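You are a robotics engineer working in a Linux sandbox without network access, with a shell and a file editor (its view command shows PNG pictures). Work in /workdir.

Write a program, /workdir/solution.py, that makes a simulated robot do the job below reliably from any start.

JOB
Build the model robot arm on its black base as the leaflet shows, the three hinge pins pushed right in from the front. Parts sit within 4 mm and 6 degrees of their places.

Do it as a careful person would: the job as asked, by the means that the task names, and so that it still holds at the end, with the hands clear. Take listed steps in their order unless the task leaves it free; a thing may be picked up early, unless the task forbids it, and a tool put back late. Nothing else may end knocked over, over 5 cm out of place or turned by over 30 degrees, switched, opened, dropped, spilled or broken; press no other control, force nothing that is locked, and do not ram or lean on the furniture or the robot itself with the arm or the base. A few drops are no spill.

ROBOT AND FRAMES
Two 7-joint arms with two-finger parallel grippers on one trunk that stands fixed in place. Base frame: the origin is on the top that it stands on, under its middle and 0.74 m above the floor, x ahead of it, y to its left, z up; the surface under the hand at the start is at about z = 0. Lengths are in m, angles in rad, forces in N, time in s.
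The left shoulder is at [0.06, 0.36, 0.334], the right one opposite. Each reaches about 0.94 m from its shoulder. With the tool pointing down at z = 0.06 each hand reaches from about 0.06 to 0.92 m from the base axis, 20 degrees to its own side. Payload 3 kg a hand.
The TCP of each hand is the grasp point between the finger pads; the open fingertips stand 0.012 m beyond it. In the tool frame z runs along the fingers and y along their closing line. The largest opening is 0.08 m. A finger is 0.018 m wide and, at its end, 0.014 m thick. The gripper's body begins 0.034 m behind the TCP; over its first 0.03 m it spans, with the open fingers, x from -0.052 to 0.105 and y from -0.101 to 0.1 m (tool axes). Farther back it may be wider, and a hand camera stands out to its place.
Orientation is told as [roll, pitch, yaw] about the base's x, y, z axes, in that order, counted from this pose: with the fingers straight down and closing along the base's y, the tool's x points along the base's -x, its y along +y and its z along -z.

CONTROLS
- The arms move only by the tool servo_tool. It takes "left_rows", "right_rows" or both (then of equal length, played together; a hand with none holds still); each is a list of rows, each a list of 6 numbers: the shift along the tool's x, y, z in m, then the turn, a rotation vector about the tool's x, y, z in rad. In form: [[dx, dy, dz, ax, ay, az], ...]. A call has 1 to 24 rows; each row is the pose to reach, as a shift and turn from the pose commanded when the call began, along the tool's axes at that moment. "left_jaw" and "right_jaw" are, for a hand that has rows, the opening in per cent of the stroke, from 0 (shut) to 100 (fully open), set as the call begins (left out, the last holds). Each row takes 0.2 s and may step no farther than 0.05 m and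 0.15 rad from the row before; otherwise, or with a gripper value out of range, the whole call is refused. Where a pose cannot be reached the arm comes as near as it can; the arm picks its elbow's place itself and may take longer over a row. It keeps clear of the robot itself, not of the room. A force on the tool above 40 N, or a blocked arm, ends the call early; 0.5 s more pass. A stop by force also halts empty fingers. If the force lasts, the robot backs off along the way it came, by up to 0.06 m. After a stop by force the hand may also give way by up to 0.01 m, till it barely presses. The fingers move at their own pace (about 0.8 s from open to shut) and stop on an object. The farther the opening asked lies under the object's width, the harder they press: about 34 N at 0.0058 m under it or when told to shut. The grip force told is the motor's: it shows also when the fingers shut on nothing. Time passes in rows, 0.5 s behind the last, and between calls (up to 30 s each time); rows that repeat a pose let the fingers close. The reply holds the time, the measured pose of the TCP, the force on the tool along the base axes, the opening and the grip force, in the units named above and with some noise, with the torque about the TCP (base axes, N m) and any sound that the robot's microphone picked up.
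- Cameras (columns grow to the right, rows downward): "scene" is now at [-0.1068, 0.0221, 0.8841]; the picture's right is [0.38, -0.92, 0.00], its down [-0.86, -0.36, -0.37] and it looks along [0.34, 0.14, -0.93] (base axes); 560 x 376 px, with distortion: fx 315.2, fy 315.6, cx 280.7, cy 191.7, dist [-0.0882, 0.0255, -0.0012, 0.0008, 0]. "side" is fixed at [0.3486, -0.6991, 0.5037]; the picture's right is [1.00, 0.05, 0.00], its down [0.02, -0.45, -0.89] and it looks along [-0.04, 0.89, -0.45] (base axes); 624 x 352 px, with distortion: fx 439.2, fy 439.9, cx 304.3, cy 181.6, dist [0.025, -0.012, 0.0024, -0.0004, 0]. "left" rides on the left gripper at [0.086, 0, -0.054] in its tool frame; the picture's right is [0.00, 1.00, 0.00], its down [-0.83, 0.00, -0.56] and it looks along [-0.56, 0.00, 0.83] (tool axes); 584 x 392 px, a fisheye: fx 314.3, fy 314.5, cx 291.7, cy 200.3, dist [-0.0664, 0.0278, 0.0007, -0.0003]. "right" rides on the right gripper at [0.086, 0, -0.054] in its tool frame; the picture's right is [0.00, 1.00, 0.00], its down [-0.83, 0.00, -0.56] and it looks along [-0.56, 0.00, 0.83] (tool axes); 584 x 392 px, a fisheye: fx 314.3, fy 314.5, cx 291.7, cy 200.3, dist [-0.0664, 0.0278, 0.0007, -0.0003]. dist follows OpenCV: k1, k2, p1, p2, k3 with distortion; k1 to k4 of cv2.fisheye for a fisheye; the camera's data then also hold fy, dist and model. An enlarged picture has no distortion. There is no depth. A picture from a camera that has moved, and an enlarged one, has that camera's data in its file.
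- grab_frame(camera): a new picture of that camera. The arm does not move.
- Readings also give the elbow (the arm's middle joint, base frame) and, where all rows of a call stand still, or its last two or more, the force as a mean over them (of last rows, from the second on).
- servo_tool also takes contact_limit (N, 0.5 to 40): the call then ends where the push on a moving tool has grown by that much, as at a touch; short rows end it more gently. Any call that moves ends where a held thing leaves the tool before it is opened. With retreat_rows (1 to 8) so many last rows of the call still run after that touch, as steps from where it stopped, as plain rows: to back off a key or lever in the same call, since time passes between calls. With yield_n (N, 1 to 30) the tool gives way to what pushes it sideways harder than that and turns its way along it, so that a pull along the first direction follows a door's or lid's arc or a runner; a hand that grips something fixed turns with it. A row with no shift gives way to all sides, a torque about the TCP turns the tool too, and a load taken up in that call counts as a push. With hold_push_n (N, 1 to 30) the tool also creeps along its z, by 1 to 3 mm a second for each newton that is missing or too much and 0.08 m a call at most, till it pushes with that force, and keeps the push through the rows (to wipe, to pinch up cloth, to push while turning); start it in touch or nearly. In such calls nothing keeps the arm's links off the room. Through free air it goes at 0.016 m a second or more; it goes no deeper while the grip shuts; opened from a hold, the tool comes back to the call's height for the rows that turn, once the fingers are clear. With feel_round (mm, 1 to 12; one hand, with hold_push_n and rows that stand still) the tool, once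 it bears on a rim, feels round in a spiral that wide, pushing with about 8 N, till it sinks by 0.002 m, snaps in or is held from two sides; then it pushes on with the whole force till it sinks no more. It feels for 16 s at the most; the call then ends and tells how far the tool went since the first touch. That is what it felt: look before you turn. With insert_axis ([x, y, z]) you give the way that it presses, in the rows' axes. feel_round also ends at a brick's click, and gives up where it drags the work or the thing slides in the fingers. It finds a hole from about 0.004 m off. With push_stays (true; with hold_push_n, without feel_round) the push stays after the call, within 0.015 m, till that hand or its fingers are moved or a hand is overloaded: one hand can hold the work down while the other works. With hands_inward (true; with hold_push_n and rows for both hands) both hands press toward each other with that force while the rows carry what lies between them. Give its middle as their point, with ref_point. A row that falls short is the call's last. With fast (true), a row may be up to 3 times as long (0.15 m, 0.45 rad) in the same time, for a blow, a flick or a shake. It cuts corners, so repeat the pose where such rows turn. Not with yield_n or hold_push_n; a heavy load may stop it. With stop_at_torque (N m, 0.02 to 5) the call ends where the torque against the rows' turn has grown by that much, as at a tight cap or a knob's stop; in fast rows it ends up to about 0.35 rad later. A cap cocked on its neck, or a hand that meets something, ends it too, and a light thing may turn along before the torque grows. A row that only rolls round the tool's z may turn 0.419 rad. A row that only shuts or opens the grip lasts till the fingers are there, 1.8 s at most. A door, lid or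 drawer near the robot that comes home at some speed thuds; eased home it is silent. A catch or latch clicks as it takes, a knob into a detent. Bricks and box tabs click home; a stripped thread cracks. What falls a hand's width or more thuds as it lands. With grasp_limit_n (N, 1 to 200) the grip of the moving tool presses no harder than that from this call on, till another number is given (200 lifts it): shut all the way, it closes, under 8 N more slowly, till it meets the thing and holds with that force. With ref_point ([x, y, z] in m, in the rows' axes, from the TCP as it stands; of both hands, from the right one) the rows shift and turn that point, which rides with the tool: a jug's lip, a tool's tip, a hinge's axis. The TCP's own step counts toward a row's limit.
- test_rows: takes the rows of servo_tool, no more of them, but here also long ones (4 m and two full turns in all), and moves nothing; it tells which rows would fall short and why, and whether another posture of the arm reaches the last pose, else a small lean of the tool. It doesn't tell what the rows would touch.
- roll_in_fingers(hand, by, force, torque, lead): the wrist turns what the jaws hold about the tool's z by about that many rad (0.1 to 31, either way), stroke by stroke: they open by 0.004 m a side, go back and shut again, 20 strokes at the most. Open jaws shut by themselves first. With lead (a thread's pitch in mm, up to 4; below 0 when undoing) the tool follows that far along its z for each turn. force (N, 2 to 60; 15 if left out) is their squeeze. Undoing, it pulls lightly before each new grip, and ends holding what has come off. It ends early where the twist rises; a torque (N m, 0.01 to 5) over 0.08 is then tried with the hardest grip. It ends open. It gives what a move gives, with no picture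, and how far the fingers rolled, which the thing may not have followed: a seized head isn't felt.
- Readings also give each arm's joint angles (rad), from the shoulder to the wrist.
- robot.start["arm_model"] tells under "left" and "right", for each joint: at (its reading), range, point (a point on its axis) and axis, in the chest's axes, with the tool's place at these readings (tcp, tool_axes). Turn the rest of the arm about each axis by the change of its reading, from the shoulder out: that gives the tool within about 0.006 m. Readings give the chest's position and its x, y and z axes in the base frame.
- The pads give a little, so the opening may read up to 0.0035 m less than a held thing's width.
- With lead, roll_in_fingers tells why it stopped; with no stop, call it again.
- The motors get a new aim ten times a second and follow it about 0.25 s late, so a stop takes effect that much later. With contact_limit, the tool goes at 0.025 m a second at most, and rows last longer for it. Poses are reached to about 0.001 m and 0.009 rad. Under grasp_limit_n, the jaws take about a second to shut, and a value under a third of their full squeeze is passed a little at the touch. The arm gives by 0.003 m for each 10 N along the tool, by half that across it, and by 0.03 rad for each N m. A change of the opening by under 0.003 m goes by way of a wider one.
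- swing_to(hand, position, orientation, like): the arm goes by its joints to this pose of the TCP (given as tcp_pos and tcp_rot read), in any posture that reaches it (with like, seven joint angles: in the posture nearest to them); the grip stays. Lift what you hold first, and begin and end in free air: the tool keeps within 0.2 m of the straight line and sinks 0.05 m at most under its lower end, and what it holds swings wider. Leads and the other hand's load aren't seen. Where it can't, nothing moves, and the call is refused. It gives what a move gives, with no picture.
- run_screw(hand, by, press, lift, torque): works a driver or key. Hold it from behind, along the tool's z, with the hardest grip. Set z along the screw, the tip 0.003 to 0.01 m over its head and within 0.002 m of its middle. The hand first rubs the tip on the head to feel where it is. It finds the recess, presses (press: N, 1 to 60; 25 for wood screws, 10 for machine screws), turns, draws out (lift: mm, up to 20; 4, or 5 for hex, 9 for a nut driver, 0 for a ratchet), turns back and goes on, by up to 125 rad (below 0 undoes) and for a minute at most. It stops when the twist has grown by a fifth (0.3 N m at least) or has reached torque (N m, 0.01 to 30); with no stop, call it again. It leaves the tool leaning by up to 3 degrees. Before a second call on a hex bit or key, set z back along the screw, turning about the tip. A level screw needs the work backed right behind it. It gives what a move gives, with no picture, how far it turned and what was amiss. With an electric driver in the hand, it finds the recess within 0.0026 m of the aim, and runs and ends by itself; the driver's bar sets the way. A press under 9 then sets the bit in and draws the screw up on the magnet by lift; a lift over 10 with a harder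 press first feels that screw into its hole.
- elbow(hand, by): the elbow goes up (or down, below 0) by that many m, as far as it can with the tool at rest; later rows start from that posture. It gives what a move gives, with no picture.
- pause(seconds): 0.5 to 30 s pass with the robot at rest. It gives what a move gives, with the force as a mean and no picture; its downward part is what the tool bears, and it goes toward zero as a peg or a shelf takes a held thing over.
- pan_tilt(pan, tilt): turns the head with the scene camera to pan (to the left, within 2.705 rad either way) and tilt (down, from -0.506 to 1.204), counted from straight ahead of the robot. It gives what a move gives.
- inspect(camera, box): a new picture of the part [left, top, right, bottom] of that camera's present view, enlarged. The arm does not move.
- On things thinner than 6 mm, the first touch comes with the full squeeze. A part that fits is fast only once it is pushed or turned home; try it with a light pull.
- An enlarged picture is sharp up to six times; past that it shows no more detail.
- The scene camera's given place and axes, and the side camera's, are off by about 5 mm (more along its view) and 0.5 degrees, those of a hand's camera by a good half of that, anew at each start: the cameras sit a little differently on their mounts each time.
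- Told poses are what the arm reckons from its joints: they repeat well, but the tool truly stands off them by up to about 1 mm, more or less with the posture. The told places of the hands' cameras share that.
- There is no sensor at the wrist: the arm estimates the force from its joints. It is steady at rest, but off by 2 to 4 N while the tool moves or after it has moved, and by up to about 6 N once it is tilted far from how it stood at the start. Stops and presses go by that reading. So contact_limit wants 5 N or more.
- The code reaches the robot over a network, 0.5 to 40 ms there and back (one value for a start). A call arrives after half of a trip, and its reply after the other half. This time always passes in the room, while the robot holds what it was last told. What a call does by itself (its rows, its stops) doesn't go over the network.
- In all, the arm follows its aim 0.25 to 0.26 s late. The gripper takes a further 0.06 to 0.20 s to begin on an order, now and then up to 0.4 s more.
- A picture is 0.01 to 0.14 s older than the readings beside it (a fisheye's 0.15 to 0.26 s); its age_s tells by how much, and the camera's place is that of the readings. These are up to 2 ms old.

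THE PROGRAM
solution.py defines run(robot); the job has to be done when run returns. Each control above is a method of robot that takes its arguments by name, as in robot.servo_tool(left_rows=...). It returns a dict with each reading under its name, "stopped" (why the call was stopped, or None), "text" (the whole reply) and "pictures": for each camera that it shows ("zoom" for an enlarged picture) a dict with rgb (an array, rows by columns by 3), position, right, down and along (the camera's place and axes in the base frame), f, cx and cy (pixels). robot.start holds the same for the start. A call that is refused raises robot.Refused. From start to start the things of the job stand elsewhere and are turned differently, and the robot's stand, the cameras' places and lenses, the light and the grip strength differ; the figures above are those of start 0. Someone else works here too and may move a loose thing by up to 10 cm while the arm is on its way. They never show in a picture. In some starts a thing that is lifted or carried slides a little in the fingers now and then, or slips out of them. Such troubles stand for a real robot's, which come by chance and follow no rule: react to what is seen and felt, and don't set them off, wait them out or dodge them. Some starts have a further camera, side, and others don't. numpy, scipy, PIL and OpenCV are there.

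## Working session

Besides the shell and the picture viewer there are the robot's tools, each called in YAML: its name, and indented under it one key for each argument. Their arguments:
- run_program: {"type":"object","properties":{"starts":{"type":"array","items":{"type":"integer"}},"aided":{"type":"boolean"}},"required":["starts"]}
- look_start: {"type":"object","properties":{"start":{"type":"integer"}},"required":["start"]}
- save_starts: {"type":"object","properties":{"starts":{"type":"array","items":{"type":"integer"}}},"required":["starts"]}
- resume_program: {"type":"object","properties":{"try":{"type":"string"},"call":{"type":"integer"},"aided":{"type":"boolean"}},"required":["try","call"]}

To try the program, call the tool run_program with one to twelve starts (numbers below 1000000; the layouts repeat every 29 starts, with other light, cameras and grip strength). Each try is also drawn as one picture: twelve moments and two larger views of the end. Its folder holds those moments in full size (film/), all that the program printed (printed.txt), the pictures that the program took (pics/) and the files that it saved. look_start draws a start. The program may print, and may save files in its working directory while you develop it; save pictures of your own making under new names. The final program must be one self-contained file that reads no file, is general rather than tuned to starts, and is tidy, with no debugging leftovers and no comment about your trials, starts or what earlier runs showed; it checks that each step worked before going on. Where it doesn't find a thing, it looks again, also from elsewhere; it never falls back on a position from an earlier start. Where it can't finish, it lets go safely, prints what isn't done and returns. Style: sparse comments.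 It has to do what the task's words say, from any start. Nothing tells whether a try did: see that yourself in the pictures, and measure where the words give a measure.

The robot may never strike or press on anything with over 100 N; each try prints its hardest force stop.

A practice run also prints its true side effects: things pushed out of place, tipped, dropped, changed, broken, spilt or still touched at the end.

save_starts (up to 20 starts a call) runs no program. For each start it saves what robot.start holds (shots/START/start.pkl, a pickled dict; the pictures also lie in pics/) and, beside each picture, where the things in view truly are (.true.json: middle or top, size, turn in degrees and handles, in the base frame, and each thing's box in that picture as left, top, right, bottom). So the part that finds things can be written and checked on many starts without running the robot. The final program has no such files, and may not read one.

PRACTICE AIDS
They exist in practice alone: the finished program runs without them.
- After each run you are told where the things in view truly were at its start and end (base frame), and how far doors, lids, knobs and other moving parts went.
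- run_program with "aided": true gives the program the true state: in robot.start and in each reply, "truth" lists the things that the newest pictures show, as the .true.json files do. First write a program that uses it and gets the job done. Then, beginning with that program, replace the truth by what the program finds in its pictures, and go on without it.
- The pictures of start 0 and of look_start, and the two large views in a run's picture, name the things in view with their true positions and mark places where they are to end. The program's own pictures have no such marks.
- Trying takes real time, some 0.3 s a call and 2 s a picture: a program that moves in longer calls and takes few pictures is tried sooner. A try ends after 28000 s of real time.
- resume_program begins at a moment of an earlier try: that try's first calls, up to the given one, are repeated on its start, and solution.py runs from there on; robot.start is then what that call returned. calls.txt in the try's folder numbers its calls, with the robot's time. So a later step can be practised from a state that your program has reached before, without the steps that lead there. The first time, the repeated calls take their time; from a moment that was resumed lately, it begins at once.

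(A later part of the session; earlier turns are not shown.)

```bash
cd /workdir; cat src/h_bench.py; cat dev/hooks.py
```

```text
# ---------------------------------------------------------------- moving about the bench

PARKED = np.array([0, -0.3, 0, 1.8, 0, 1.64, 0])
HAND_CAMERA, OTHER_CAMERA, SCENE_CAMERA = spread(0.4, 0.08), spread(1.5, 0.2), spread(6, 0.5)
LOOKOUTS = ((0.24, 0.6, 0.62), (0.2, -0.15, 0.5), (0.42, 0.2, 0.55), (0.1, 0.15, 0.5), (0.42, -0.35, 0.55),
            (0.05, 0.7, 0.55), (0.05, -0.6, 0.55))


class Bench:
    """The robot, what is known of the things round it, and safe ways to move and to look."""

    def __init__(self, robot):
        self.robot = robot
        self.hands = [Hand(robot, name) for name in ("left", "right")]
        self.scene = Camera(robot, "scene")
        self.parts, self.refuted, self.surveyed = [], [], False
        x, y = Table.CELLS[..., 0], Table.CELLS[..., 1]
        self.table = Table(np.where(x > 0.4, 0.27, 0.1))

    def other(self, hand):
        return self.hands[hand is self.hands[0]]

    def standing(self, *without):
        return [p for p in self.parts if p not in without and not any(p is hand.held for hand in self.hands)]

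    @property
    def base(self):
        return next(p for p in self.parts if p.kind is BASE)

    def with_riders(self, part):
        """The part and all that is fitted to it."""
        riders = [p for p in self.parts if p.step and p.step.host is part.kind and (part.step or part.kind is BASE)]
        return [part] + [p for rider in riders for p in self.with_riders(rider)]

    def shift(self, part, T):
        change = T @ inv(part.T)
        for p in self.with_riders(part):
            p.T = change @ p.T

    def space(self, hand, *reserved):
        other = self.other(hand)
        return Space(hand, Obstacles(self.table, placed(self.standing())),
                     np.vstack([other.filled(other.q, other.gear), *reserved]))

    def swings(self, hand, goal):
        """Tries to bring the arm to a posture; tells whether it got there."""
        space = self.space(hand)
        for margin in (22, 14, 7, 3) if abs(goal - hand.q).max() > 0.02 else ():
            try:
                for q in space.route(hand.q, goal, hand.gear, margin * MM, hand.wake) or ():
                    hand.swing(q)
            except self.robot.Refused as refusal:
                note("refused", refusal, hand.name, hand.q.round(3).tolist(), q.round(3).tolist(), self.other(hand).q.round(3).tolist(), hand.held and (hand.held.kind.name, hand.grip.T.round(4).tolist()))  # dev
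                space.shy += 8 * MM
            if hand.stands_at(goal):
                break
        hand.stands_at(goal) or note("no route", hand.name, hand.q.round(3).tolist(), goal.round(3).tolist(), self.other(hand).q.round(3).tolist())  # dev
        return hand.stands_at(goal)

    def travel(self, hand, goal):
        if not self.swings(hand, goal):
            self.make_room(hand, hand.filled(np.linspace(hand.q, goal, 8), hand.gear, 40 * MM))
            if not self.swings(hand, goal):
                raise Mishap(f"no way for the {hand.name} arm")

    def park(self, hand, reserved):
        """Brings the arm up to where it leaves most room to the reserved balls; tells whether it could."""
        q = np.array([hand.q] + [PARKED + [angle, lean, 0, bend, 0, 0, 0] for angle in np.arange(-1.8, 1.9, 0.2)
                                 for lean, bend in ((-0.3, -0.3), (0, 0), (0.55, -0.55))])
        gaps = between_balls(*hand.balls(q, hand.gear), reserved[:, :3], reserved[:, 3])
        costs = 5 * shortfall(gaps[:, 10:].min(1), 60 * MM) + 2 * shortfall(gaps[:, 2:10], 45 * MM).sum(1)
        costs[1:] += 0.3 + 8 * shortfall(self.space(hand).room(q[1:], hand.gear).min(1), 20 * MM)
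        costs[0] += np.inf if hand.T[2, 3] < 0.42 else 0
        return any(self.swings(hand, q[k]) for k in np.argsort(costs + 0.15 * abs(q - hand.q).sum(1))[:3])

    def make_room(self, hand, reserved):
        """Parks the other arm, and this one before it if it shuts the other in."""
        other = self.other(hand)
        if not self.park(other, reserved) and not hand.way_out:
            self.park(hand, other.filled(other.q, other.gear))
            self.park(other, reserved)

    def hiders(self, *without):
        return ([(p.kind.shape, p.T) for p in self.parts if p not in without]
                + [(hand_shape(h.grip.width if h.held else h.width), h.T) for h in self.hands])

    def view(self, camera, points, parts, prior=HAND_CAMERA, border=8 * MM):
        picture = camera.zoom(points, border)
        return View(picture, in_the_way(self.hiders(*parts), picture.eye, points), prior)

    def vantage(self, hand, middle, dislike, reserved=()):
        """The cost of the best posture for a look at middle, and that posture; dislike rates the camera's place."""
        space, other = self.space(hand, *reserved), self.other(hand)
        blockers = np.vstack([other.filled(other.q, other.gear[:0], 0.0), hand.column, np.array(MAST) * MM])
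        options = []
        for e in np.arange(8, 90, 16) * DEG:
            for a in np.linspace(0, 2 * np.pi, int(20 * np.cos(e)) + 2)[1:]:
                way = rz(a) @ ry(-e) @ EX
                sight = middle + np.outer(np.linspace(0.04, 0.22, 10), way)
                if between_balls(sight, 0, blockers[:, :3], blockers[:, 3]).min() > 0 and self.table.room(*sight.T).min() > 5 * MM:
                    cost = dislike(sight[-1])
                    options += [(cost, sight[-1]), (cost + 0.25, middle + 0.31 * way)]
        best = (np.inf, None)
        for cost, eye in sorted(options, key=lambda option: option[0]):
            if cost + 0.3 > best[0]:
                break
            extra, q = aimed(space, eye, middle)
            best = min(best, (cost + extra, q), key=lambda b: b[0])
        return best

    def observer(self, hands, middle, dislike, reserved=()):
        """Brings one of the hands to a good place for a look at middle; gives that hand, if one got there."""
        options = [(*self.vantage(hand, middle, dislike, reserved), hand) for hand in hands if not hand.held]
        for _, q, hand in sorted(options, key=lambda option: option[0]):
            note("  vantage", hand.name, _)  # dev
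            if q is not None and self.swings(hand, q):
                hand.open(STROKE)
                return hand
        return None

    def cameras(self, parts):
        """The hands' cameras that have the parts in view as they stand."""
        points = np.vstack([part.corners for part in parts])
        return [hand.camera for hand in self.hands if hand.held is parts[0]
                or hand.camera.shows(points).mean() > 0.6 and norm(hand.camera.eye - points.mean(0)) < 0.42]

    def planned_view(self, eye, points, parts):
        middle = points.mean(0)
        size = norm(points - middle, axis=1).max() / norm(middle - eye)
        picture = Picture(np.zeros((580, 580, 0)), pose(swing_between(EZ, unit(middle - eye)), eye), 280 / size, (290, 290))
        return View(picture, in_the_way(self.hiders(*parts), eye, points), OTHER_CAMERA)

    def sight(self, camera, low, high):
        balls, solids = [np.array(MAST[:-7]) * MM], []
        for hand in self.hands:
            own = hand.camera is camera
            balls.append(hand.filled(hand.q, hand.gear[:0 if own else None], 0.0))
            solids += [apply(hand.T, solid.corners) for solid in hand_shape(hand.width).solids if own]
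        return Overview(camera, camera.overview(low, high), np.vstack(balls), solids)

    def sights(self):
        """Overviews of the table, one after another, from more and more places."""
        for hand in self.hands:
            self.travel(hand, PARKED)
        self.scene.turn(0.2, 1.17)
        yield self.sight(self.scene, (-0.08, -0.7), (0.88, 0.92))
        for x, y, z in LOOKOUTS:
            hand = self.hands[y < 0.1]
            eye = np.array([x + 0.04, y, z])
            self.make_room(hand, np.array([[*eye, 0.18]]))
            q = aimed(self.space(hand), eye, np.array([x, y, 0]))[1]
            if q is not None and self.swings(hand, q):
                hand.rest()
                yield self.sight(hand.camera, (max(x - 0.4, -0.1), y - 0.4), (x + 0.4, y + 0.4))

    def lacking(self, kinds=KIT):
        return [kind for kind in kinds if sum(p.kind is kind for p in self.parts) < kind.count]

    def search(self, sights, least, kinds=KIT):
        """Adds the lacking parts that the sights show, the surest first."""
        hope = 0.86
        leads = {(kind, sight, fallen): (hope - 0.06 * fallen, None, None)
                 for kind in kinds for sight in sights for fallen in range(min(len(kind.stances), 2))}
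        while lacking := self.lacking(kinds):
            kind, sight, fallen = key = max((key for key in leads if key[0] in lacking), key=lambda key: leads[key][0])
            belief, T, known = leads[key]
            if belief < least:
                return
            if known != len(self.parts):
                belief, T = sight.find(kind, self.parts, fallen, self.refuted)
                leads[key] = belief - 0.06 * fallen, T, len(self.parts)
                continue
            note("  found", kind.name, sight.camera.name, fallen, belief, apply(T, kind.shape.middle), heading(T) / DEG)  # dev
            self.parts.append(Part(kind, T))
            leads.update({(k, s, 0): (hope, None, None) for k, _ in kind.slots for s in sights})

    def first_survey(self):
        for hand in self.hands:
            hand.move(shifted(hand.aim, np.clip(0.45 - hand.T[2, 3], 0, 0.15) * EZ), step=40 * MM)
        self.parts, more = [], self.sights()
        sights = [next(more)]
        self.table = Table(heights(sights, [], 0.1))
        sights += itertools.islice(more, 2)
        self.search(sights, 0.65, [BASE])
        if self.lacking([BASE]):
            sights += more
            self.search(sights, 0.6, [BASE])
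        if self.lacking([BASE]):
            raise Mishap("the base is not to be seen")
        base = self.parts[0]
        self.table = Table(heights(sights, [base], 0.1))
        self.calibrate(base)
        for sight in sights:
            sight.realign()
        self.match_up(sights[:1], 14 * MM)
        self.search(sights, 0.72)
        self.match_up(sights, 5 * MM)
        self.complete(sights, more)
        self.table, self.surveyed = Table(heights(sights, self.parts, 0.06)), True
        keep_survey(self, sights)  # dev

    def match_up(self, sights, reach):
        """Fits all parts in all sights together, which also tells how the scene camera sits."""
        guesses = [Guess(p.kind.shape, p.T, spread(0.3, 0.1) if p.kind is BASE else ON_TABLE) for p in self.parts]
        views = [View(s.picture, prior=SCENE_CAMERA if s.camera is self.scene else OTHER_CAMERA) for s in sights]
        fit(guesses, views, reach, 250)
        note("matched", [round(g.score(), 2) for g in guesses], [twist_to(v.start, v.picture.T, v.about) * 1e3 for v in views])  # dev
        for part, guess in zip(self.parts, guesses):
            part.T = guess.T
        self.scene.fix = inv(self.scene.told) @ views[0].picture.T @ inv(views[0].start) @ self.scene.told @ self.scene.fix
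        sights[0].realign()

    def complete(self, sights, more):
        """Looks from more places while parts are lacking, and at last takes less sure sightings too."""
        while self.lacking((BASE, *PARTS)) and (sight := next(more, None)):
            self.forget_moved(sight)
            sights.append(sight)
            self.search([sight], 0.72)
        self.search(sights, 0.58)
        if self.lacking((BASE, *PARTS)):
            self.refuted = []
            self.search(sights, 0.58)

    def forget_moved(self, sight):
        """Drops the loose parts that are no longer there, and follows the model if it has been shifted."""
        for part in [p for p in self.standing() if p.kind in (BASE, *PARTS) and not p.step]:
            if sight.misses(part, self.standing(part)):
                note("  gone", part.kind.name)  # dev
                if len(model := self.with_riders(part)) == 1:
                    self.parts.remove(part)
                elif (found := sight.find(BASE, self.standing(*model), False, []))[0] > 0.55:
                    self.shift(part, found[1])

    def survey(self):
        """Finds out what has moved, and where to."""
        more = self.sights()
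        sights = [next(more)]
        self.forget_moved(sights[0])
        self.search(sights, 0.72, (BASE, *PARTS))
        self.complete(sights, more)
        keep_survey(self, sights)  # dev

    def calibrate(self, base):
        """Finds how the hands' cameras sit on their mounts, from views of the base all round."""
        sightings = []
        for hand in self.hands:
            self.make_room(hand, np.array([[*base.middle + h * EZ, 0.15] for h in (0.2, 0.35, 0.5)]))
            space, used = self.space(hand), []
            tools = [pose(rz(yaw) @ ry(-tilt) @ FINGERS_DOWN) for yaw in np.arange(24) * np.pi / 12 for tilt in (-0.5, -0.1, 0.4)]
            tools = np.array([shifted(T, base.middle - apply(T @ MOUNT, 0.2 * EZ)) for T in tools])
            q, index = hand.solve(tools, 16)
            usable = space.room(q, hand.gear).min(1) > 20 * MM
            q, R = q[usable], tools[index[usable], :3, :3]
            for _ in range(4 if len(q) else 0):
                novelty = np.min([norm(R - S, axis=(1, 2)) for S in used] + [np.full(len(q), 2.0)], axis=0)
                k = np.argmin(posture_cost(hand, q) + 0.04 * abs(q - hand.q).sum(1) - novelty)
                used.append(R[k])
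                if not self.swings(hand, q[k]):
                    continue
                hand.rest()
                view = self.view(hand.camera, base.corners, [base], FIXED)
                guess = fit([Guess(BASE.shape, base.T, spread(15, 4), base.middle)], [view], 20 * MM)
                note("calib", hand.name, guess.score(), guess.seen, twist_to(base.T, guess.T, base.middle) * 1e3)  # dev
                keep("calib", [guess], [view], hand=hand.T)  # dev
                if guess.score() > 0.6:
                    sightings.append((hand.camera, view.start, guess))
        cameras = [hand.camera for hand in self.hands]
        info, pull = block_diag(spread([50, 50, 0.5], [0.05, 0.05, 20]), *[spread(4, 0.4)] * 2), np.zeros(18)
        for camera, T, guess in sightings:
            to_world = lever(base.middle - T[:3, 3]) @ np.kron(np.eye(2), T[:3, :3])
            J = np.hstack([np.eye(6)] + [-to_world * (camera is c) for c in cameras])
            weight = inv(inv(guess.info + spread(50, 20)) + inv(spread(0.4, 0.08)))
            info += J.T @ weight @ J
            pull += J.T @ weight @ twist_to(base.T, guess.T, base.middle)
        move, *fixes = np.linalg.solve(info, pull).reshape(3, 6)
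        note("calibrated", move * 1e3, np.array(fixes) * 1e3, "sd", np.sqrt(np.diag(inv(info))) * 1e3)  # dev
        base.T = twisted(base.T, move, base.middle)
        for camera, fix in zip(cameras, fixes):
            camera.fix = camera.fix @ pose(turn(fix[3:]), fix[:3])


def aimed(space, eye, target):
    """The cost of the best posture that points the hand's camera from eye at target, and that posture."""
    hand, R = space.arm, swing_between(EZ, unit(target - eye))
    q = hand.solve([pose(R @ rz(roll), eye) @ inv(MOUNT) for roll in np.arange(12) * np.pi / 6], 12)[0]
    if not len(q):
        return np.inf, None
    room = space.room(q, hand.gear)
    outer = room[:, 10:].min(1)
    costs = posture_cost(hand, q) + 0.05 * abs(q - hand.q).sum(1) + 2 * shortfall(outer, AMPLE)
    costs[(outer < 15 * MM) | (room.min(1) < 0)] = np.inf
    return (costs.min(), q[costs.argmin()]) if costs.min() < np.inf else (np.inf, None)


def in_the_way(hiders, eye, points):
    """Those of the hiders that come near the sight lines from eye to the points."""
    middle = points.mean(0)
    ray, size, near = middle - eye, norm(points - middle, axis=1).max(), []
    for shape, T in hiders:
        centre = apply(T, shape.middle) - eye
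        if norm(centre - np.clip(centre @ ray / (ray @ ray), 0, 1) * ray) < shape.radius + size + 10 * MM:
            near.append((shape, T))
    return near
import pickle, time
np.set_printoptions(precision=2, suppress=True, linewidth=250)
LAST = []
_T0 = time.process_time(); _N = [0]; _W0 = time.time(); _TRUTH = [[]]
def note(*a):
    with open("log.txt", "a") as f: print(f"{time.process_time()-_T0:3.0f}/{(time.time()-_W0)/60:.1f}", *[f"{x:.3f}" if isinstance(x, float) else str(x).replace("\n", "") for x in a], file=f)
def keep(tag, guesses, views, **more):
    _N[0] += 1
    names = {id(k.shape): k.name for k in KIT}
    rec = dict(tag=tag, guesses=[(names.get(id(g.shape)), g.start, g.T, g.prior, g.about) for g in guesses], more=more,
               views=[dict(rgb=cv2.imencode(".jpg", v.picture.rgb, [1, 97])[1], start=v.start, T=v.picture.T, f=v.picture.f, centre=v.picture.centre, prior=v.prior,
                           hiders=[(names.get(id(s), getattr(s, "width", None)), T) for s, T in v.hiders]) for v in views])
    with open("looks.pkl", "ab") as f: pickle.dump(rec, f)
    note("  kept", _N[0] - 1, tag)
_S = [0]
def keep_survey(job, sights):
    _S[0] += 1
    if _S[0] == 1: pickle.dump((heights(sights, job.parts, 0.06), [(p.kind.name, p.T) for p in job.parts]), open("map.pkl", "wb"))
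    out = [dict(name=s.camera.name, rgb=cv2.imencode(".jpg", s.picture.rgb.clip(0, 255).round().astype(np.uint8), [1, 95])[1], blind=np.packbits(s.picture.blind), T=s.picture.T, f=s.picture.f, centre=s.picture.centre) for s in sights]
    pickle.dump(dict(pics=out, parts=[(p.kind.name, p.T) for p in job.parts]), open(f"survey{_S[0]}.pkl", "wb"))
    note("survey", _S[0], len(sights), "lacking", [k.name for k in job.lacking()])
def wrong(*parts):
    e = []
    for p in parts:
        c = [np.array(t["centre"]) - p.middle for t in _TRUTH[0][:18] if t["name"].endswith(p.kind.name)]
        if not c: return ""
        e.append(min(c, key=np.linalg.norm) * 1e3)
    return "wrong %s" % np.round(e[0] - sum(e[1:]), 1)
def odd(reply):
    usual = ("stops so far", "time", "left_", "right_", "chest", "head", "left joints", "right joints", "stopped")
    return [l for l in reply["text"].splitlines() if not l.startswith(usual)] or ""
def dev_resume(robot):
    if "left" not in robot.start.get("pictures", {}):
        robot.start["pictures"] = {n: robot.grab_frame(camera=n)["pictures"][n] for n in ("left", "right", "scene")}
class Recorder:
    def __init__(self, robot):
        self.robot, self.Refused, self.start = robot, robot.Refused, robot.start
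        self.save("start", {}, robot.start)
    def save(self, name, args, reply):
        if isinstance(reply, dict):
            reply = dict(reply, pictures={k: {a: b for a, b in v.items() if a != "rgb"} for k, v in (reply.get("pictures") or {}).items()})
        with open("calls.pkl", "ab") as f: pickle.dump((name, args, reply), f)
    def __getattr__(self, name):
        def call(**args):
            try: reply = getattr(self.robot, name)(**args)
            except self.Refused as e: self.save(name, args, str(e)); raise
            if reply.get("truth"): _TRUTH[0] = reply["truth"] + _TRUTH[0][:40]
            self.save(name, args, reply); return reply
        return call
def finale(job):
    import resource
    note("END rss", resource.getrusage(resource.RUSAGE_SELF).ru_maxrss // 1024, "began", time.strftime("%H:%M", time.gmtime(_W0)))
    pickle.dump([(p.kind.name, p.step and p.step.title, p.T) for p in job.parts], open("end.pkl", "wb"))
```

```bash
cd /workdir; cat src/d_body.py; cat src/b_parts.py
```

```text
# ---------------------------------------------------------------- the robot's own build

UPPER_ARM, FORE_ARM, WRIST_TO_TCP = np.array([[0.0825, 0, 0.316], [-0.0825, 0, 0.384], [-0.088, 0, 0.207]])
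FINGERS_DOWN = np.diag([-1.0, 1.0, -1.0])
STROKE = 80 * MM

# balls (x, y, z, radius in mm) that cover each link of the right arm; the left arm is its mirror image
LINKS = (
    ((0, 0, -170, 58), (0, -5, -115, 58), (0, -30, -60, 58), (0, -35, 0, 58), (0, -72, 0, 57)),
    ((0, 35, 0, 58), (0, 72, 0, 57), (0, 30, 60, 58), (0, 5, 115, 58), (0, 0, 170, 57)),
    ((0, 0, 215, 57), (25, 15, 262, 57), (82, 28, 316, 54), (82, 58, 316, 52), (55, 35, 290, 54)),
    ((0, -28, 0, 54), (0, -58, 0, 52), (-35, -32, 35, 54), (-75, -8, 70, 56), (-82, 0, 115, 56)),
    ((0, 0, -220, 56), (0, 40, -185, 42), (0, 72, -150, 32), (0, 85, -110, 28), (0, 88, -70, 30), (0, 80, -25, 40),
     (0, 78, 0, 50), (0, 40, 0, 50)),
    ((0, -8, 0, 50), (-45, 0, -5, 48), (-88, 0, -38, 46), (-88, 0, 0, 48), (-88, 0, 45, 46)),
    ((0, 0, -135, 48),),
)
FOOT = ((0, 0, 105, 62), (0, 0, 50, 72), (-50, 0, 75, 66), (-100, 0, 60, 62), (-10, 62, 15, 34), (-10, -62, 15, 34),
        (-65, 58, 15, 34), (-65, -58, 15, 34), (-120, 50, 15, 34), (-120, -50, 15, 34), (40, 30, 10, 36),
        (40, -30, 10, 36), (12, 0, 111, 88))
MAST = ([(0, 0, 20, 62), (0, 0, 65, 40)] + [(x, 0, 95, 36) for x in range(-120, 61, 36)]
        + [(-0.3 * h, 0, 100 + h, 45) for h in range(30, 331, 50)] + [(-100, 0, z, 55) for z in range(480, 900, 70)]
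        + [(-110, 0, 890, 90)])
MAST_FOOT = [(solid, np.eye(4)) for solid in (box((-150, 74), 27, (84, 106)), lathe([(51, 0), (51, 85)]))]
HAND_BALLS = ([(0, y, -52, 27) for y in range(-84, 85, 28)] + [(0, y, -80, 36) for y in range(-74, 75, 37)]
              + [(93, 0, -66, 26), (58, 0, -84, 20), (-38, 0, -64, 28), (0, -58, -122, 38), (0, 72, -120, 32),
                 (0, 0, -115, 46)])
FINGER_BALLS = ((0, 7, 4, 14), (0, 9, -12, 15), (0, 12, -27, 17))
HAND_SOLIDS = [
    Solid([(x * s, y * t, z) for x, y, z in ((18, 99, -34), (23, 101, -45), (31, 101, -75), (31, 98, -100))
           for s in (-1, 1) for t in (-1, 1)]),
    box((-53, -20), 16, (-82, -46)), box((76, 106), 14, (-84, -48)),
    prism([(20, -102), (20, -84), (80, -64), (90, -82)], 1, (-14, 14)), lathe([(45, -135), (45, -100)])]
FINGER = [(x * s, y, z) for x, z, ys in ((9, 12, (0, 14)), (10.5, -20, (0, 23)), (10.5, -34, (0, 23)))
          for y in ys for s in (-1, 1)]
HAND_SKIN = np.vstack([s.skin(12 * MM) for s in HAND_SOLIDS])
FINGER_SKIN = Solid(FINGER).skin(6 * MM)
MIRROR = np.array([1, -1, 1])


def both_fingers(points, width):
    points = points + [0, width / 2, 0]
    return np.vstack([points, points * MIRROR])


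def hand_skin(width):
    return np.vstack([both_fingers(FINGER_SKIN, width), HAND_SKIN])


def hand_corners(width):
    return np.vstack([both_fingers(FINGER_SKIN[::6], width), HAND_SKIN[::8]]
                     + [solid.corners for solid in HAND_SOLIDS[:3]])


def hand_shape(width):
    fingers = both_fingers((np.array(FINGER) * [1.1, 1.05, 1] + [0, -0.5, 0.8]) * MM, width).reshape(2, -1, 3) / MM
    shape = Hider(HAND_SOLIDS[:2] + [Solid(f) for f in fingers])
    shape.width = width  # dev
    return shape


def hand_balls(width, side):
    body, finger = np.array(HAND_BALLS) * MM, np.array(FINGER_BALLS) * MM
    fingers = np.c_[both_fingers(finger[:, :3], width), np.tile(finger[:, 3], 2)]
    return np.vstack([body * [1, side, 1, 1], fingers])


def carried(poses, points):
    return points @ np.swapaxes(poses[..., :3, :3], -1, -2) + poses[..., None, :3, 3]


class Arm:
    """The kinematics of one arm; joint angles come in arrays of one posture a row."""

    def __init__(self, start, name):
        model = start["arm_model"][name]
        self.name, self.shunned = name, []
        self.low, self.high = np.array(model["range"]).T
        self.shoulder = np.array(model["point"][0]) + start["chest position"]
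        self.side = np.sign(model["axis"][0][2])
        self.signs = np.where(np.arange(7) % 2, 1, self.side)
        self.links = [np.array(link) * MM * [1, self.side, 1, 1] for link in LINKS]
        self.radii = np.concatenate([link[:, 3] for link in self.links])
        self.owner = np.concatenate([[k] * len(link) for k, link in enumerate(self.links)])
        self.foot = np.array(FOOT) * MM + [*self.shoulder[:2], 0, 0]
        self.column = np.vstack([self.foot, [[*self.shoulder - h * EZ, 70 * MM] for h in (0, 0.055, 0.11, 0.17)]])

    def frames(self, q):
        q = np.atleast_2d(q) * self.signs
        R = [rz(q[:, 0])]
        for i in range(1, 7):
            R.append(R[-1] @ (ry if i % 2 else rz)(q[:, i]))
        shoulder = np.broadcast_to(self.shoulder, (len(q), 3))
        elbow = shoulder + R[2] @ UPPER_ARM
        wrist = elbow + R[3] @ FORE_ARM
        T = np.zeros((len(q), 7, 4, 4))
        T[..., :3, :3], T[..., 3, 3] = np.stack(R, 1), 1
        T[..., :3, 3] = np.stack([shoulder] * 3 + [elbow, wrist, wrist, wrist + R[5] @ WRIST_TO_TCP], 1)
        return T

    def tool(self, q):
        return self.frames(q)[0, 6]

    def balls(self, q, gear):
        """Middles (postures, balls) and radii of the balls of the arm and of the gear on its tool."""
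        frames = self.frames(q)
        middles = [carried(frames[:, k], link[:, :3]) for k, link in enumerate(self.links)]
        return np.concatenate(middles + [carried(frames[:, 6], gear[:, :3])], 1), np.r_[self.radii, gear[:, 3]]

    def filled(self, q, gear, margin=10 * MM):
        middles, radii = self.balls(q, gear)
        return np.vstack([np.c_[middles.reshape(-1, 3), np.tile(radii + margin, len(middles))], self.foot])

    def slack(self, q):
        return np.minimum(q - self.low, self.high - q).min(-1)

    def solve(self, poses, samples=48):
        """Postures that put the tool at the poses, for many angles of the last joint, and the pose each is for."""
        poses = np.reshape(poses, (-1, 4, 4))
        index = np.repeat(np.arange(len(poses)), samples)
        q7 = np.tile(np.linspace(self.low[6] + 0.1, self.high[6] - 0.1, samples), len(poses)) * self.side
        R6 = poses[index, :3, :3] @ rz(-q7)
        reach = poses[index, :3, 3] - R6 @ WRIST_TO_TCP - self.shoulder
        a, b = norm(UPPER_ARM), norm(FORE_ARM)
        cos4 = (dot(reach, reach) - a * a - b * b) / (2 * a * b)
        q4 = (np.arccos(np.clip(cos4, -1, 1)) + np.arctan2(UPPER_ARM[0], UPPER_ARM[2])
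              - np.arctan2(FORE_ARM[0], FORE_ARM[2]))
        in4, in6 = ry(-q4) @ UPPER_ARM + FORE_ARM, np.einsum("nji,nj->ni", R6, reach)
        sin5 = -in6[:, 1] / in4[:, 0]
        ok = (abs(cos4) < 0.985) & (abs(sin5) < 1)
        q7, R6, q4, in4, in6, q5 = q7[ok], R6[ok], q4[ok], in4[ok], in6[ok], np.arcsin(sin5[ok])
        found = []
        for q5 in (q5, np.copysign(np.pi, q5) - q5):
            q6 = np.arctan2(in4[:, 0] * np.cos(q5), in4[:, 2]) - np.arctan2(in6[:, 0], in6[:, 2])
            q6 = (q6 + 1.8) % (2 * np.pi) - 1.8
            R3 = R6 @ ry(-q6) @ rz(-q5) @ ry(-q4)
            for s in (1, -1):
                q1, q3 = np.arctan2(s * R3[:, 1, 2], s * R3[:, 0, 2]), np.arctan2(s * R3[:, 2, 1], -s * R3[:, 2, 0])
                found.append(np.c_[q1, s * np.arccos(np.clip(R3[:, 2, 2], -1, 1)), q3, q4, q5, q6, q7] * self.signs)
        q = np.vstack(found)
        inside = self.slack(q) > 0.06
        return q[inside], np.tile(index[ok], 4)[inside]

    def jacobian(self, frames):
        axes = np.where((np.arange(7) % 2)[:, None], frames[..., :3, 1], frames[..., :3, 2]) * self.signs[:, None]
        return np.concatenate([np.cross(axes, frames[:, 6:, :3, 3] - frames[..., :3, 3]), axes], 2).swapaxes(1, 2)

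    def follow(self, q, poses):
        """The postures that rows through these poses lead to, and whether they get there with ease."""
        q, trail, ok = np.atleast_2d(q), [], True
        for T in poses:
            before = q
            for _ in range(2):
                frames = self.frames(q)
                error = np.c_[T[:3, 3] - frames[:, 6, :3, 3], rotvec(T[:3, :3] @ frames[:, 6, :3, :3].swapaxes(1, 2))]
                J = self.jacobian(frames)
                q = q + (np.linalg.solve(J @ J.swapaxes(1, 2) + 1e-5 * np.eye(6), error[..., None]) * J).sum(1)
            ok = ok & (abs(error).max(1) < 0.006) & (abs(q - before).max(1) < 0.3) & (self.slack(q) > 0.05)
            trail.append(q)
        return np.stack(trail, 1), ok

    def nimbleness(self, q):
        """Small near postures from which the tool cannot move every way."""
        J = self.jacobian(self.frames(q)) * np.array([1, 1, 1, 0.3, 0.3, 0.3])[:, None]
        return np.linalg.svd(J, compute_uv=False)[:, -1]


# ---------------------------------------------------------------- the kit and the leaflet

def at(x=0.0, y=0.0, z=0.0, R=None):
    return pose(R, np.array([x, y, z]) * MM)


def spins(n):
    return [pose(rz(2 * np.pi * k / n)) for k in range(n)]


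class Pinch:
    """A place on a part for the pads: middle, closing axis, width, how unwelcome it is, how near the fingertips."""

    def __init__(self, middle, axis, width, cost=0.0, shallow=0.0):
        self.middle, self.axis, self.width, self.cost = np.array(middle) * MM, axis, width * MM, cost
        self.shallow = shallow * MM


class Kind:
    """A sort of part: the turns that leave it the same, how it may lie, and the slots it has for other parts."""

    def __init__(self, name, shape, turns=None, pinches=(), count=1, stance=None, sides=(), slots=(), twins=()):
        self.name, self.shape, self.pinches, self.count, self.slots = name, shape, pinches, count, slots
        self.stances = [pose(swing_between(down, -EZ), (shape.corners @ down).max() * EZ)
                        for down in unit(np.array([-EZ, *sides]))]
        if stance is not None:
            self.stances[0] = stance
        self.round = turns is None
        self.turns = np.array(spins(24) if self.round else turns)
        self.twins = [np.eye(4), *twins]

    def nearest(self, T, wanted):
        """The pose that is the same as T for this part and nearest to the wanted one."""
        if self.round:
            return pose(swing_between(wanted[:3, 2], T[:3, 2]) @ wanted[:3, :3], T[:3, 3])
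        return max(T @ self.turns, key=lambda S: np.trace(S[:3, :3].T @ wanted[:3, :3]))


def cross_hole(x, z, half, hosts=(0,)):
    return [mouth(circle(4.6) + (x, z), 1, side * half, side, hosts) for side in (-1, 1)]


HALF_TURN_X, HALF_TURN_Y, HALF_TURN_Z = (pose(R(np.pi)) for R in (rx, ry, rz))
LEVEL = rx(np.pi / 2)

BASE = Kind("base", Shape(
    [box((-72.2, 60), 50, (0, 17.9), "black", 0.6), lathe([(32.9, 17), (32.9, 35.6)], "black", 0.6),
     box(12, 12, (35, 64), "grey", 1.0)],
    [mouth(circle(6.55) + (-52.4, 0), 2, 17.9, 1)]), spins(1), [Pinch((0, 0, 52), EY, 24), Pinch((0, 0, 52), EX, 24)])

RING = Kind("dial ring", Shape(
    [lathe([(29.5, 0), (29.5, 10)], "yellow", 0.6)],
    [mouth(rectangle(12.5, 12.5), 2, 10, 1), mouth(rectangle(12.5, 12.5), 2, 0, -1)]), spins(4),
    [Pinch(rz(a * DEG) @ (x, 0, z), rz(a * DEG) @ EY, 59, cost + 0.1 * (a > 0))
     for x, z, cost in ((0, 11, 0.0), (0, 13.5, 0.5), (7, 13.5, 1.0), (13, 13.5, 2.2)) for a in range(0, 90, 15)])

TURRET = Kind("turret", Shape(
    [lathe([(31, 0), (31, 25.5)], "grey", 0.8), box(23, 20, (25, 64), "grey", 0.6)]
    + [prism([(-23, 25), (23, 25), (23, 64), (17, 70), (-17, 70), (-23, 64)], 1, (s * 10.4, s * 20), "grey", 0.6)
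       for s in (-1, 1)],
    cross_hole(0, 50.3, 20, (1, 2, 3))
    + [mouth(rectangle(18.6, 10.6), 2, 64, 1, (1,)), mouth(rectangle(12.5, 12.5), 2, 0, -1)]), spins(2),
    [Pinch((0, 0, 54), EY, 40), Pinch((0, 0, 42), EY, 40, 0.2), Pinch((0, 0, 52), EX, 46, 0.1),
     Pinch((0, 0, 42), EX, 46, 0.3)], sides=[EZ, (0, 4, 1)])

LOWER_ARM = Kind("lower arm", Shape(
    [prism(rectangle(18, 55.2, 2.1), 1, (-10, 10), "teal", 1.0)], cross_hole(0, 31.1, 10) + cross_hole(0, -31.1, 10)),
    [np.eye(4), HALF_TURN_X, HALF_TURN_Y, HALF_TURN_Z],
    [Pinch((0, y, z), EX, 36, cost) for z, cost in ((40, 0.0), (28, 0.1), (16, 0.3), (0, 0.5)) for y in (-4, 4)]
    + [Pinch((0, 0, 42), EY, 20, 0.2), Pinch((0, 0, 20), EY, 20, 0.4)], stance=at(z=10, R=LEVEL), sides=[EX, EZ])

ELBOW = Kind("elbow housing", Shape(
    [box(24, 20, (5, 78), "grey", 0.6), lathe([(16, 77), (16, 90)], "grey", 0.8),
     prism([(-23, -16), (-23, 16), (-66, 16), (-70, 12), (-70, -12), (-66, -16)], 2, (42, 56), "grey", 1.0)]
    + [prism([(-24, 5), (-19, 0), (19, 0), (24, 5), (24, 9), (-24, 9)], 1, (s * 10.4, s * 20), "grey", 0.6)
       for s in (-1, 1)],
    cross_hole(0, 18, 20) + [mouth(circle(6.6), 2, 90, 1, (1,)), mouth(circle(6.6) + (-53.1, 0), 2, 56, 1, (2,)),
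                             mouth(rectangle(10.5, (49.5, 70.3)), 0, 24, 1), mouth(rectangle(18.6, 10.6), 2, 5, -1)]),
    spins(1),
    [Pinch((0, 0, 65), EY, 40), Pinch((0, 0, 52), EY, 40, 0.2), Pinch((0, 0, 36), EY, 40, 0.4),
     Pinch((0, -6, 27), EX, 48, 0.8), Pinch((0, 6, 27), EX, 48, 0.8)]
    + [Pinch((0, 0, z), rz(a * DEG) @ EY, 32, 1.0) for a in range(0, 180, 15) for z in (87.5, 90.5)], sides=[EY, -EY, EX])

FOREARM = Kind("forearm", Shape(
    [box((-22.8, 21.2), 16, 16, "teal", 3.8), prism(rectangle((0, 52.8), 12, 1.2), 1, (-10, 10), "teal", 0.8),
     box((-52.7, 0), 10, 10, "teal", 1.0)], cross_hole(37, 0, 10, (1,))),
    spins(1),
    [Pinch((x, 0, 0), EY, 32, cost) for x, cost in ((8, 0.0), (0, 0.1))]
    + [Pinch((x, 0, 7), EY, 32, 0.3) for x in (-10, 0, 8)]
    + [Pinch((42, 0, 2), EY, 20, 0.5), Pinch((-40, 0, 2), EY, 20, 1.0), Pinch((8, 0, 0), EZ, 32, 0.5)], sides=[EY],
    twins=[HALF_TURN_Z, pose(LEVEL), pose(LEVEL) @ HALF_TURN_Y])

WRIST = Kind("wrist housing", Shape(
    [prism(np.r_[circle(20) + (52, 0), [(0.3, 20), (0.3, -20)]], 2, (-17.9, 17.9), "grey", 0.6)],
    cross_hole(16, 0, 20) + [mouth(circle(10.55) + (54, 0), 2, 17.9 * s, s) for s in (-1, 1)]
    + [mouth(rectangle(10.4, 12.6), 0, 0.3, -1)]), spins(1),
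    [Pinch((38, 0, 0), EY, 40), Pinch((28, 0, 0), EY, 40, 0.1), Pinch((32, 0, 0), EZ, 36, 0.5),
     Pinch((36.1, 0, 12), EX, 71.7, 1.5)]
    + [Pinch((x, 0, 9), EY, 40, 0.3) for x in (12, 30, 48)], sides=[EY, -EX])

MOTOR = Kind("axis motor", Shape(
    [lathe([(14, 16.5), (14, 38), (12, 40)], "black"), lathe([(14, 10.1), (14, 16.5)], "metal", 0.4),
     lathe([(3.2, 0), (6, 2.4), (6, 11)], "metal")], [band(14, 16.5, (0, 1))]),
    pinches=[Pinch((0, 0, 27), EY, 28), Pinch((0, 0, 34), EY, 28, 0.2)], count=3, sides=[EX, EZ])

FLANGE = Kind("tool flange", Shape(
    [lathe([(15, 24.5), (15, 35.2), (14.2, 36)], "grey"), lathe([(8.5, 0), (10, 1.5), (10, 25)], "metal")],
    [mouth(circle(7.5), 2, 36, 1)]),
    pinches=[Pinch((0, 0, 35), EY, 30), Pinch((0, 0, 38.5), EY, 30, 0.2), Pinch((0, 0, 30), EY, 30, 0.5)],
    sides=[(23, 0, -5), EZ])

PIN = Kind("hinge pin", Shape(
    [lathe([(8.9, 43.2), (8.9, 54.8), (7.7, 56)], "blue"), lathe([(1.4, 0), (4, 5), (4, 44)], "metal")]),
    pinches=[Pinch((0, 0, 54), EY, 18), Pinch((0, 0, 57), EY, 18, 0.3), Pinch((0, 0, 57), EY, 18, 0.7, 3.5)],
    count=3, stance=at(z=14, R=LEVEL), sides=[(39, 0, -5), EZ])

STYLUS = Kind("stylus", Shape(
    [lathe([(7, 66), (7, 82), (5, 84)], "red"), lathe([(1.5, 0), (4.9, 7.6), (4.9, 67)], "red")]),
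    pinches=[Pinch((0, 0, 77), EY, 14), Pinch((0, 0, 80), EY, 14, 0.1), Pinch((0, 0, 77), EY, 14, 0.8, 4.5)],
    stance=at(z=4), sides=[(28, 0, -1)])

RACK = Kind("parts rack", Shape(
    [box(135, 20, (0, 14), "white"), lathe([(9.5, 13), (9.5, 36)], "white", at=(122, 0))],
    [mouth(circle(r) + (x, 0), 2, 14, 1) for x, r in ((-103, 6.6), (-45, 6.6), (13, 6.6), (69, 10.5))]), spins(1),
    slots=[(STYLUS, at(122, 0, 4))])

PIN_REST = Kind("pin rest", Shape(
    [box(75, 16, (0, 10), "white")]
    + [box(x, 16, (9, 16), "white") for x in ((-75, -54.5), (-45.5, -4.5), (4.5, 45.5), (54.5, 75))]), spins(2),
    slots=[(PIN, S @ at(x, 25.6, 14, LEVEL)) for x in (-50, 0, 50) for S in spins(2)])

PARTS = (RING, LOWER_ARM, FOREARM, ELBOW, TURRET, WRIST, MOTOR, FLANGE, STYLUS, PIN)
KIT = (BASE, RACK, PIN_REST, *PARTS)


class Step:
    """A part's place on its host, the way it goes in (host's axes) and how deep (mm)."""

    def __init__(self, title, kind, host, place, way, depth):
        self.title, self.kind, self.host, self.place, self.way, self.depth = title, kind, host, place, way, depth * MM
        self.level = not way[2]


LEAFLET = (
    Step("dial ring", RING, BASE, at(z=36), -EZ, 28),
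    Step("turret", TURRET, BASE, at(z=46), -EZ, 18),
    Step("lower arm", LOWER_ARM, TURRET, at(z=81.3), -EZ, 44),
    Step("shoulder pin", PIN, TURRET, at(0, 23, 50.3, LEVEL), EY, 43),
    Step("elbow housing", ELBOW, LOWER_ARM, at(z=13.1), -EZ, 42),
    Step("elbow pin", PIN, ELBOW, at(0, 23, 18, LEVEL), EY, 43),
    Step("base motor", MOTOR, BASE, at(-52.4, 0, 8), -EZ, 10),
    Step("shelf motor", MOTOR, ELBOW, at(-53.1, 0, 46), -EZ, 10),
    Step("top motor", MOTOR, ELBOW, at(0, 0, 80), -EZ, 10),
    Step("forearm", FOREARM, ELBOW, at(47, 0, 60), -EX, 30),
    Step("wrist housing", WRIST, FOREARM, at(21), -EX, 32),
    Step("wrist pin", PIN, WRIST, at(16, 23, 0, LEVEL), EY, 43),
    Step("tool flange", FLANGE, WRIST, at(54, 0, -6.5), -EZ, 24.5),
    Step("stylus", STYLUS, FLANGE, at(z=-30), -EZ, 66),
)
```

```bash
cd /workdir; cat dev/sim.py; cat dev/log.sh; cat dev/why2.py; cat dev/ed.py
```

```text
"""offline rehearsal of the planner on true layouts"""
exec(open('/workdir/dev/sv.py').read())
import os
def setup(s):
    d=pickle.load(open(f'/workdir/shots/{s}/start.pkl','rb')); ts=things(s)
    class R: start=d
    j=Planner(R)
    for h in j.hands: h.q=PARKED.copy()
    if os.path.exists(f'/workdir/dev/map{s}.pkl'):
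        h,ps=pickle.load(open(f'/workdir/dev/map{s}.pkl','rb')); j.parts=[Part(NAMES[n],T) for n,T in ps]
    else:
        j.parts=true_parts(ts); h=np.zeros(Table.CELLS.shape[:2]); x,y=Table.CELLS[...,0],Table.CELLS[...,1]
        pins=[p for p in j.parts if p.kind is PIN]; mid=sorted(pins,key=lambda p:p.middle[1])[1]
        j.parts.append(Part(PIN_REST,mid.T@inv(at(0,25.6,14,LEVEL))))
        for t in ts:
            T=pose(rz(t['yaw']*DEG),t['centre'][:2]+[0])
            if t['name']=='leaflet': paint(h,T,(-.21,.21),(-.1,.1),lambda p:np.clip((p[...,1]+.105)*1.9,.06,.27)); paint(h,T,(-.22,.22),(.1,.4),.27)
            if t['name']=='stylus': j.parts.append(Part(RACK,T@at(-122))); paint(h,T,(.2,.7),(.05,.3),.27); paint(h,T,(.13,.7),(-.13,.05),.04)
        edge=max(p.middle[1] for p in j.parts)+.15; h[y>edge]=.14; h[(y>edge+.06)&(x>.34)]=.48
        h[x>.785]=1.5; h[(x<-.08)&(h==0)]=.016
        for c,r in (((0,.36),.1),((0,-.36),.1),((-.03,0),.07)): h[(np.hypot(x-c[0],y-c[1])<r)&(h==0)]=.016
    j.table=Table(h); return j
ln=lambda T:np.arccos(np.clip(-T[2,2],-1,1))/DEG
def run(s):
    j=setup(s); B=j.base; t0=time.time()
    line=f'{s:2d} {B.T[0,3]:.2f},{B.T[1,3]:.2f},{heading(B.T)/DEG:4.0f} '
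    for n in range(40):
        if not j.undone(): break
        tr=j.plan(); st=j.undone()[0]
        if not tr:
            line+=f' !!{st.title}'; part=j.loose(st.kind)[0]; part.T=j.goal(st); part.step=st; continue
        t=tr[0]; c=t.grip.cost+t.take.cost+t.put.cost-.8
        if t.goal.step: line+=f' {c:.1f}'; t.part.step=st
        else:
            line+=f' [{t.part.kind.name[:5]} {c:.1f}'+(f' {twist_to(t.part.T,t.goal.T,t.part.T[:3,3])[[0,1,5]]*[1e3,1e3,1/DEG]}'.replace('  ',' ') if t.part.kind is BASE else '')+']'; t.part.moves+=1
        t.part.T=t.goal.T
    print(line,f'{time.time()-t0:.0f}s',flush=True)
if __name__=='__main__' and 'sim.py' in sys.argv[0]:
    for s in map(int,sys.argv[1:]): run(s)
#!/bin/bash
# dev/log.sh RUN_start [width] : short log
sed "s/\[.stops so far[^]]*\]//" /workdir/runs/$1*/log.txt | grep -v "kept\|swing.* $\|calib \|found\|matched\|still\|starts\|play.*{} err.*w [0-9.]*  $\|_jaw.*w [0-9.]*  $\|: 10} err.*w [0-9.]*  $" | sed 's/  */ /g; s/contact_limit/cl/; s/stopped in row \([0-9]*\) (.* hand): the force on the tool changed.*/TOUCH \1/; s/\([0-9]\.[0-9]\)[0-9]\([] ]\)/\1\2/g' | cut -c1-${2:-170}
exec(open('/workdir/dev/sim.py').read())
def advance(j,title):
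    for st in LEAFLET:
        if st.title.startswith(title): return st
        c,tr=j.direct(st,j.loose(st.kind),9) if st.kind.count>1 else (0,None)
        part=tr[0].part if tr else j.loose(st.kind)[0]; part.T=j.goal(st); part.step=st
def diag(v):
    arm=v.space.arm; T=v.tools.reshape(-1,4,4); w=np.repeat([g.width for g in v.grips],v.tools.shape[1]); ok=np.isfinite(lean_cost(T)); T,w=T[ok],w[ok]
    h=np.array([v.squeeze(t[None],hand_corners(x+7*MM),2*len(FINGER_SKIN[::6]))[0] for t,x in zip(T,w)]); n0=len(T); T,w=T[np.isfinite(h)],w[np.isfinite(h)]
    if not len(T): return f'{arm.name[0]}: hand 0/{n0}'
    q,i=arm.solve(T,48)
    if not len(q): return f'{arm.name[0]}: hand {len(T)}/{n0} no ik'
    room=v.space.room(q,hand_balls(w[0],arm.side),True); k=room.min(1).argmax(); b=room[k].argmin()
    own=np.r_[arm.owner,[7]*40]
    return f'{arm.name[0]}: hand {len(T)}/{n0} ik {len(set(i))} free {len(set(i[room.min(1)>0]))} best {room[k].min()*1e3:.0f}mm ball {b}(link {own[b]}) lean {ln(T[i[k]]):.0f}'
if __name__=='__main__' and 'why2' in sys.argv[0]:
  for a in sys.argv[1:]:
    s,title=a.split(':'); j=setup(int(s)); st=advance(j,title)
    if title.endswith('motor') and title.startswith('base') or 'pin' in title:
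        print(a,'PUT',*[diag(j.fitting(x,st,j.parts)) for x in j.spaces(j.parts,None)]); continue
    for p in j.loose(st.kind):
        near=sorted((Obstacles(None,placed([o])).room(apply(p.T,p.kind.shape.points[::5]),ample=.2).min(),o.kind.name) for o in j.parts if o is not p)[:2]
        print(a,p.middle[:2],f'{heading(p.T)/DEG:.0f}',*[f'{n[:6]} {d*1e3:.0f}' for d,n in near],*[diag(Visit(x,p,UP,True)) for x in j.spaces(j.parts,p)],sep=' | ')
def sub(path, a, b, every=False):
    path='/workdir/'+path; s=open(path).read(); assert s.count(a)==1 or every and s.count(a), (path,a,s.count(a)); open(path,'w').write(s.replace(a,b))
def between(path, a, b, new):
    """replaces from a up to (not including) b"""
    path='/workdir/'+path; s=open(path).read(); i=s.index(a); j=s.index(b,i+1) if b else len(s); open(path,'w').write(s[:i]+new+s[j:])
```

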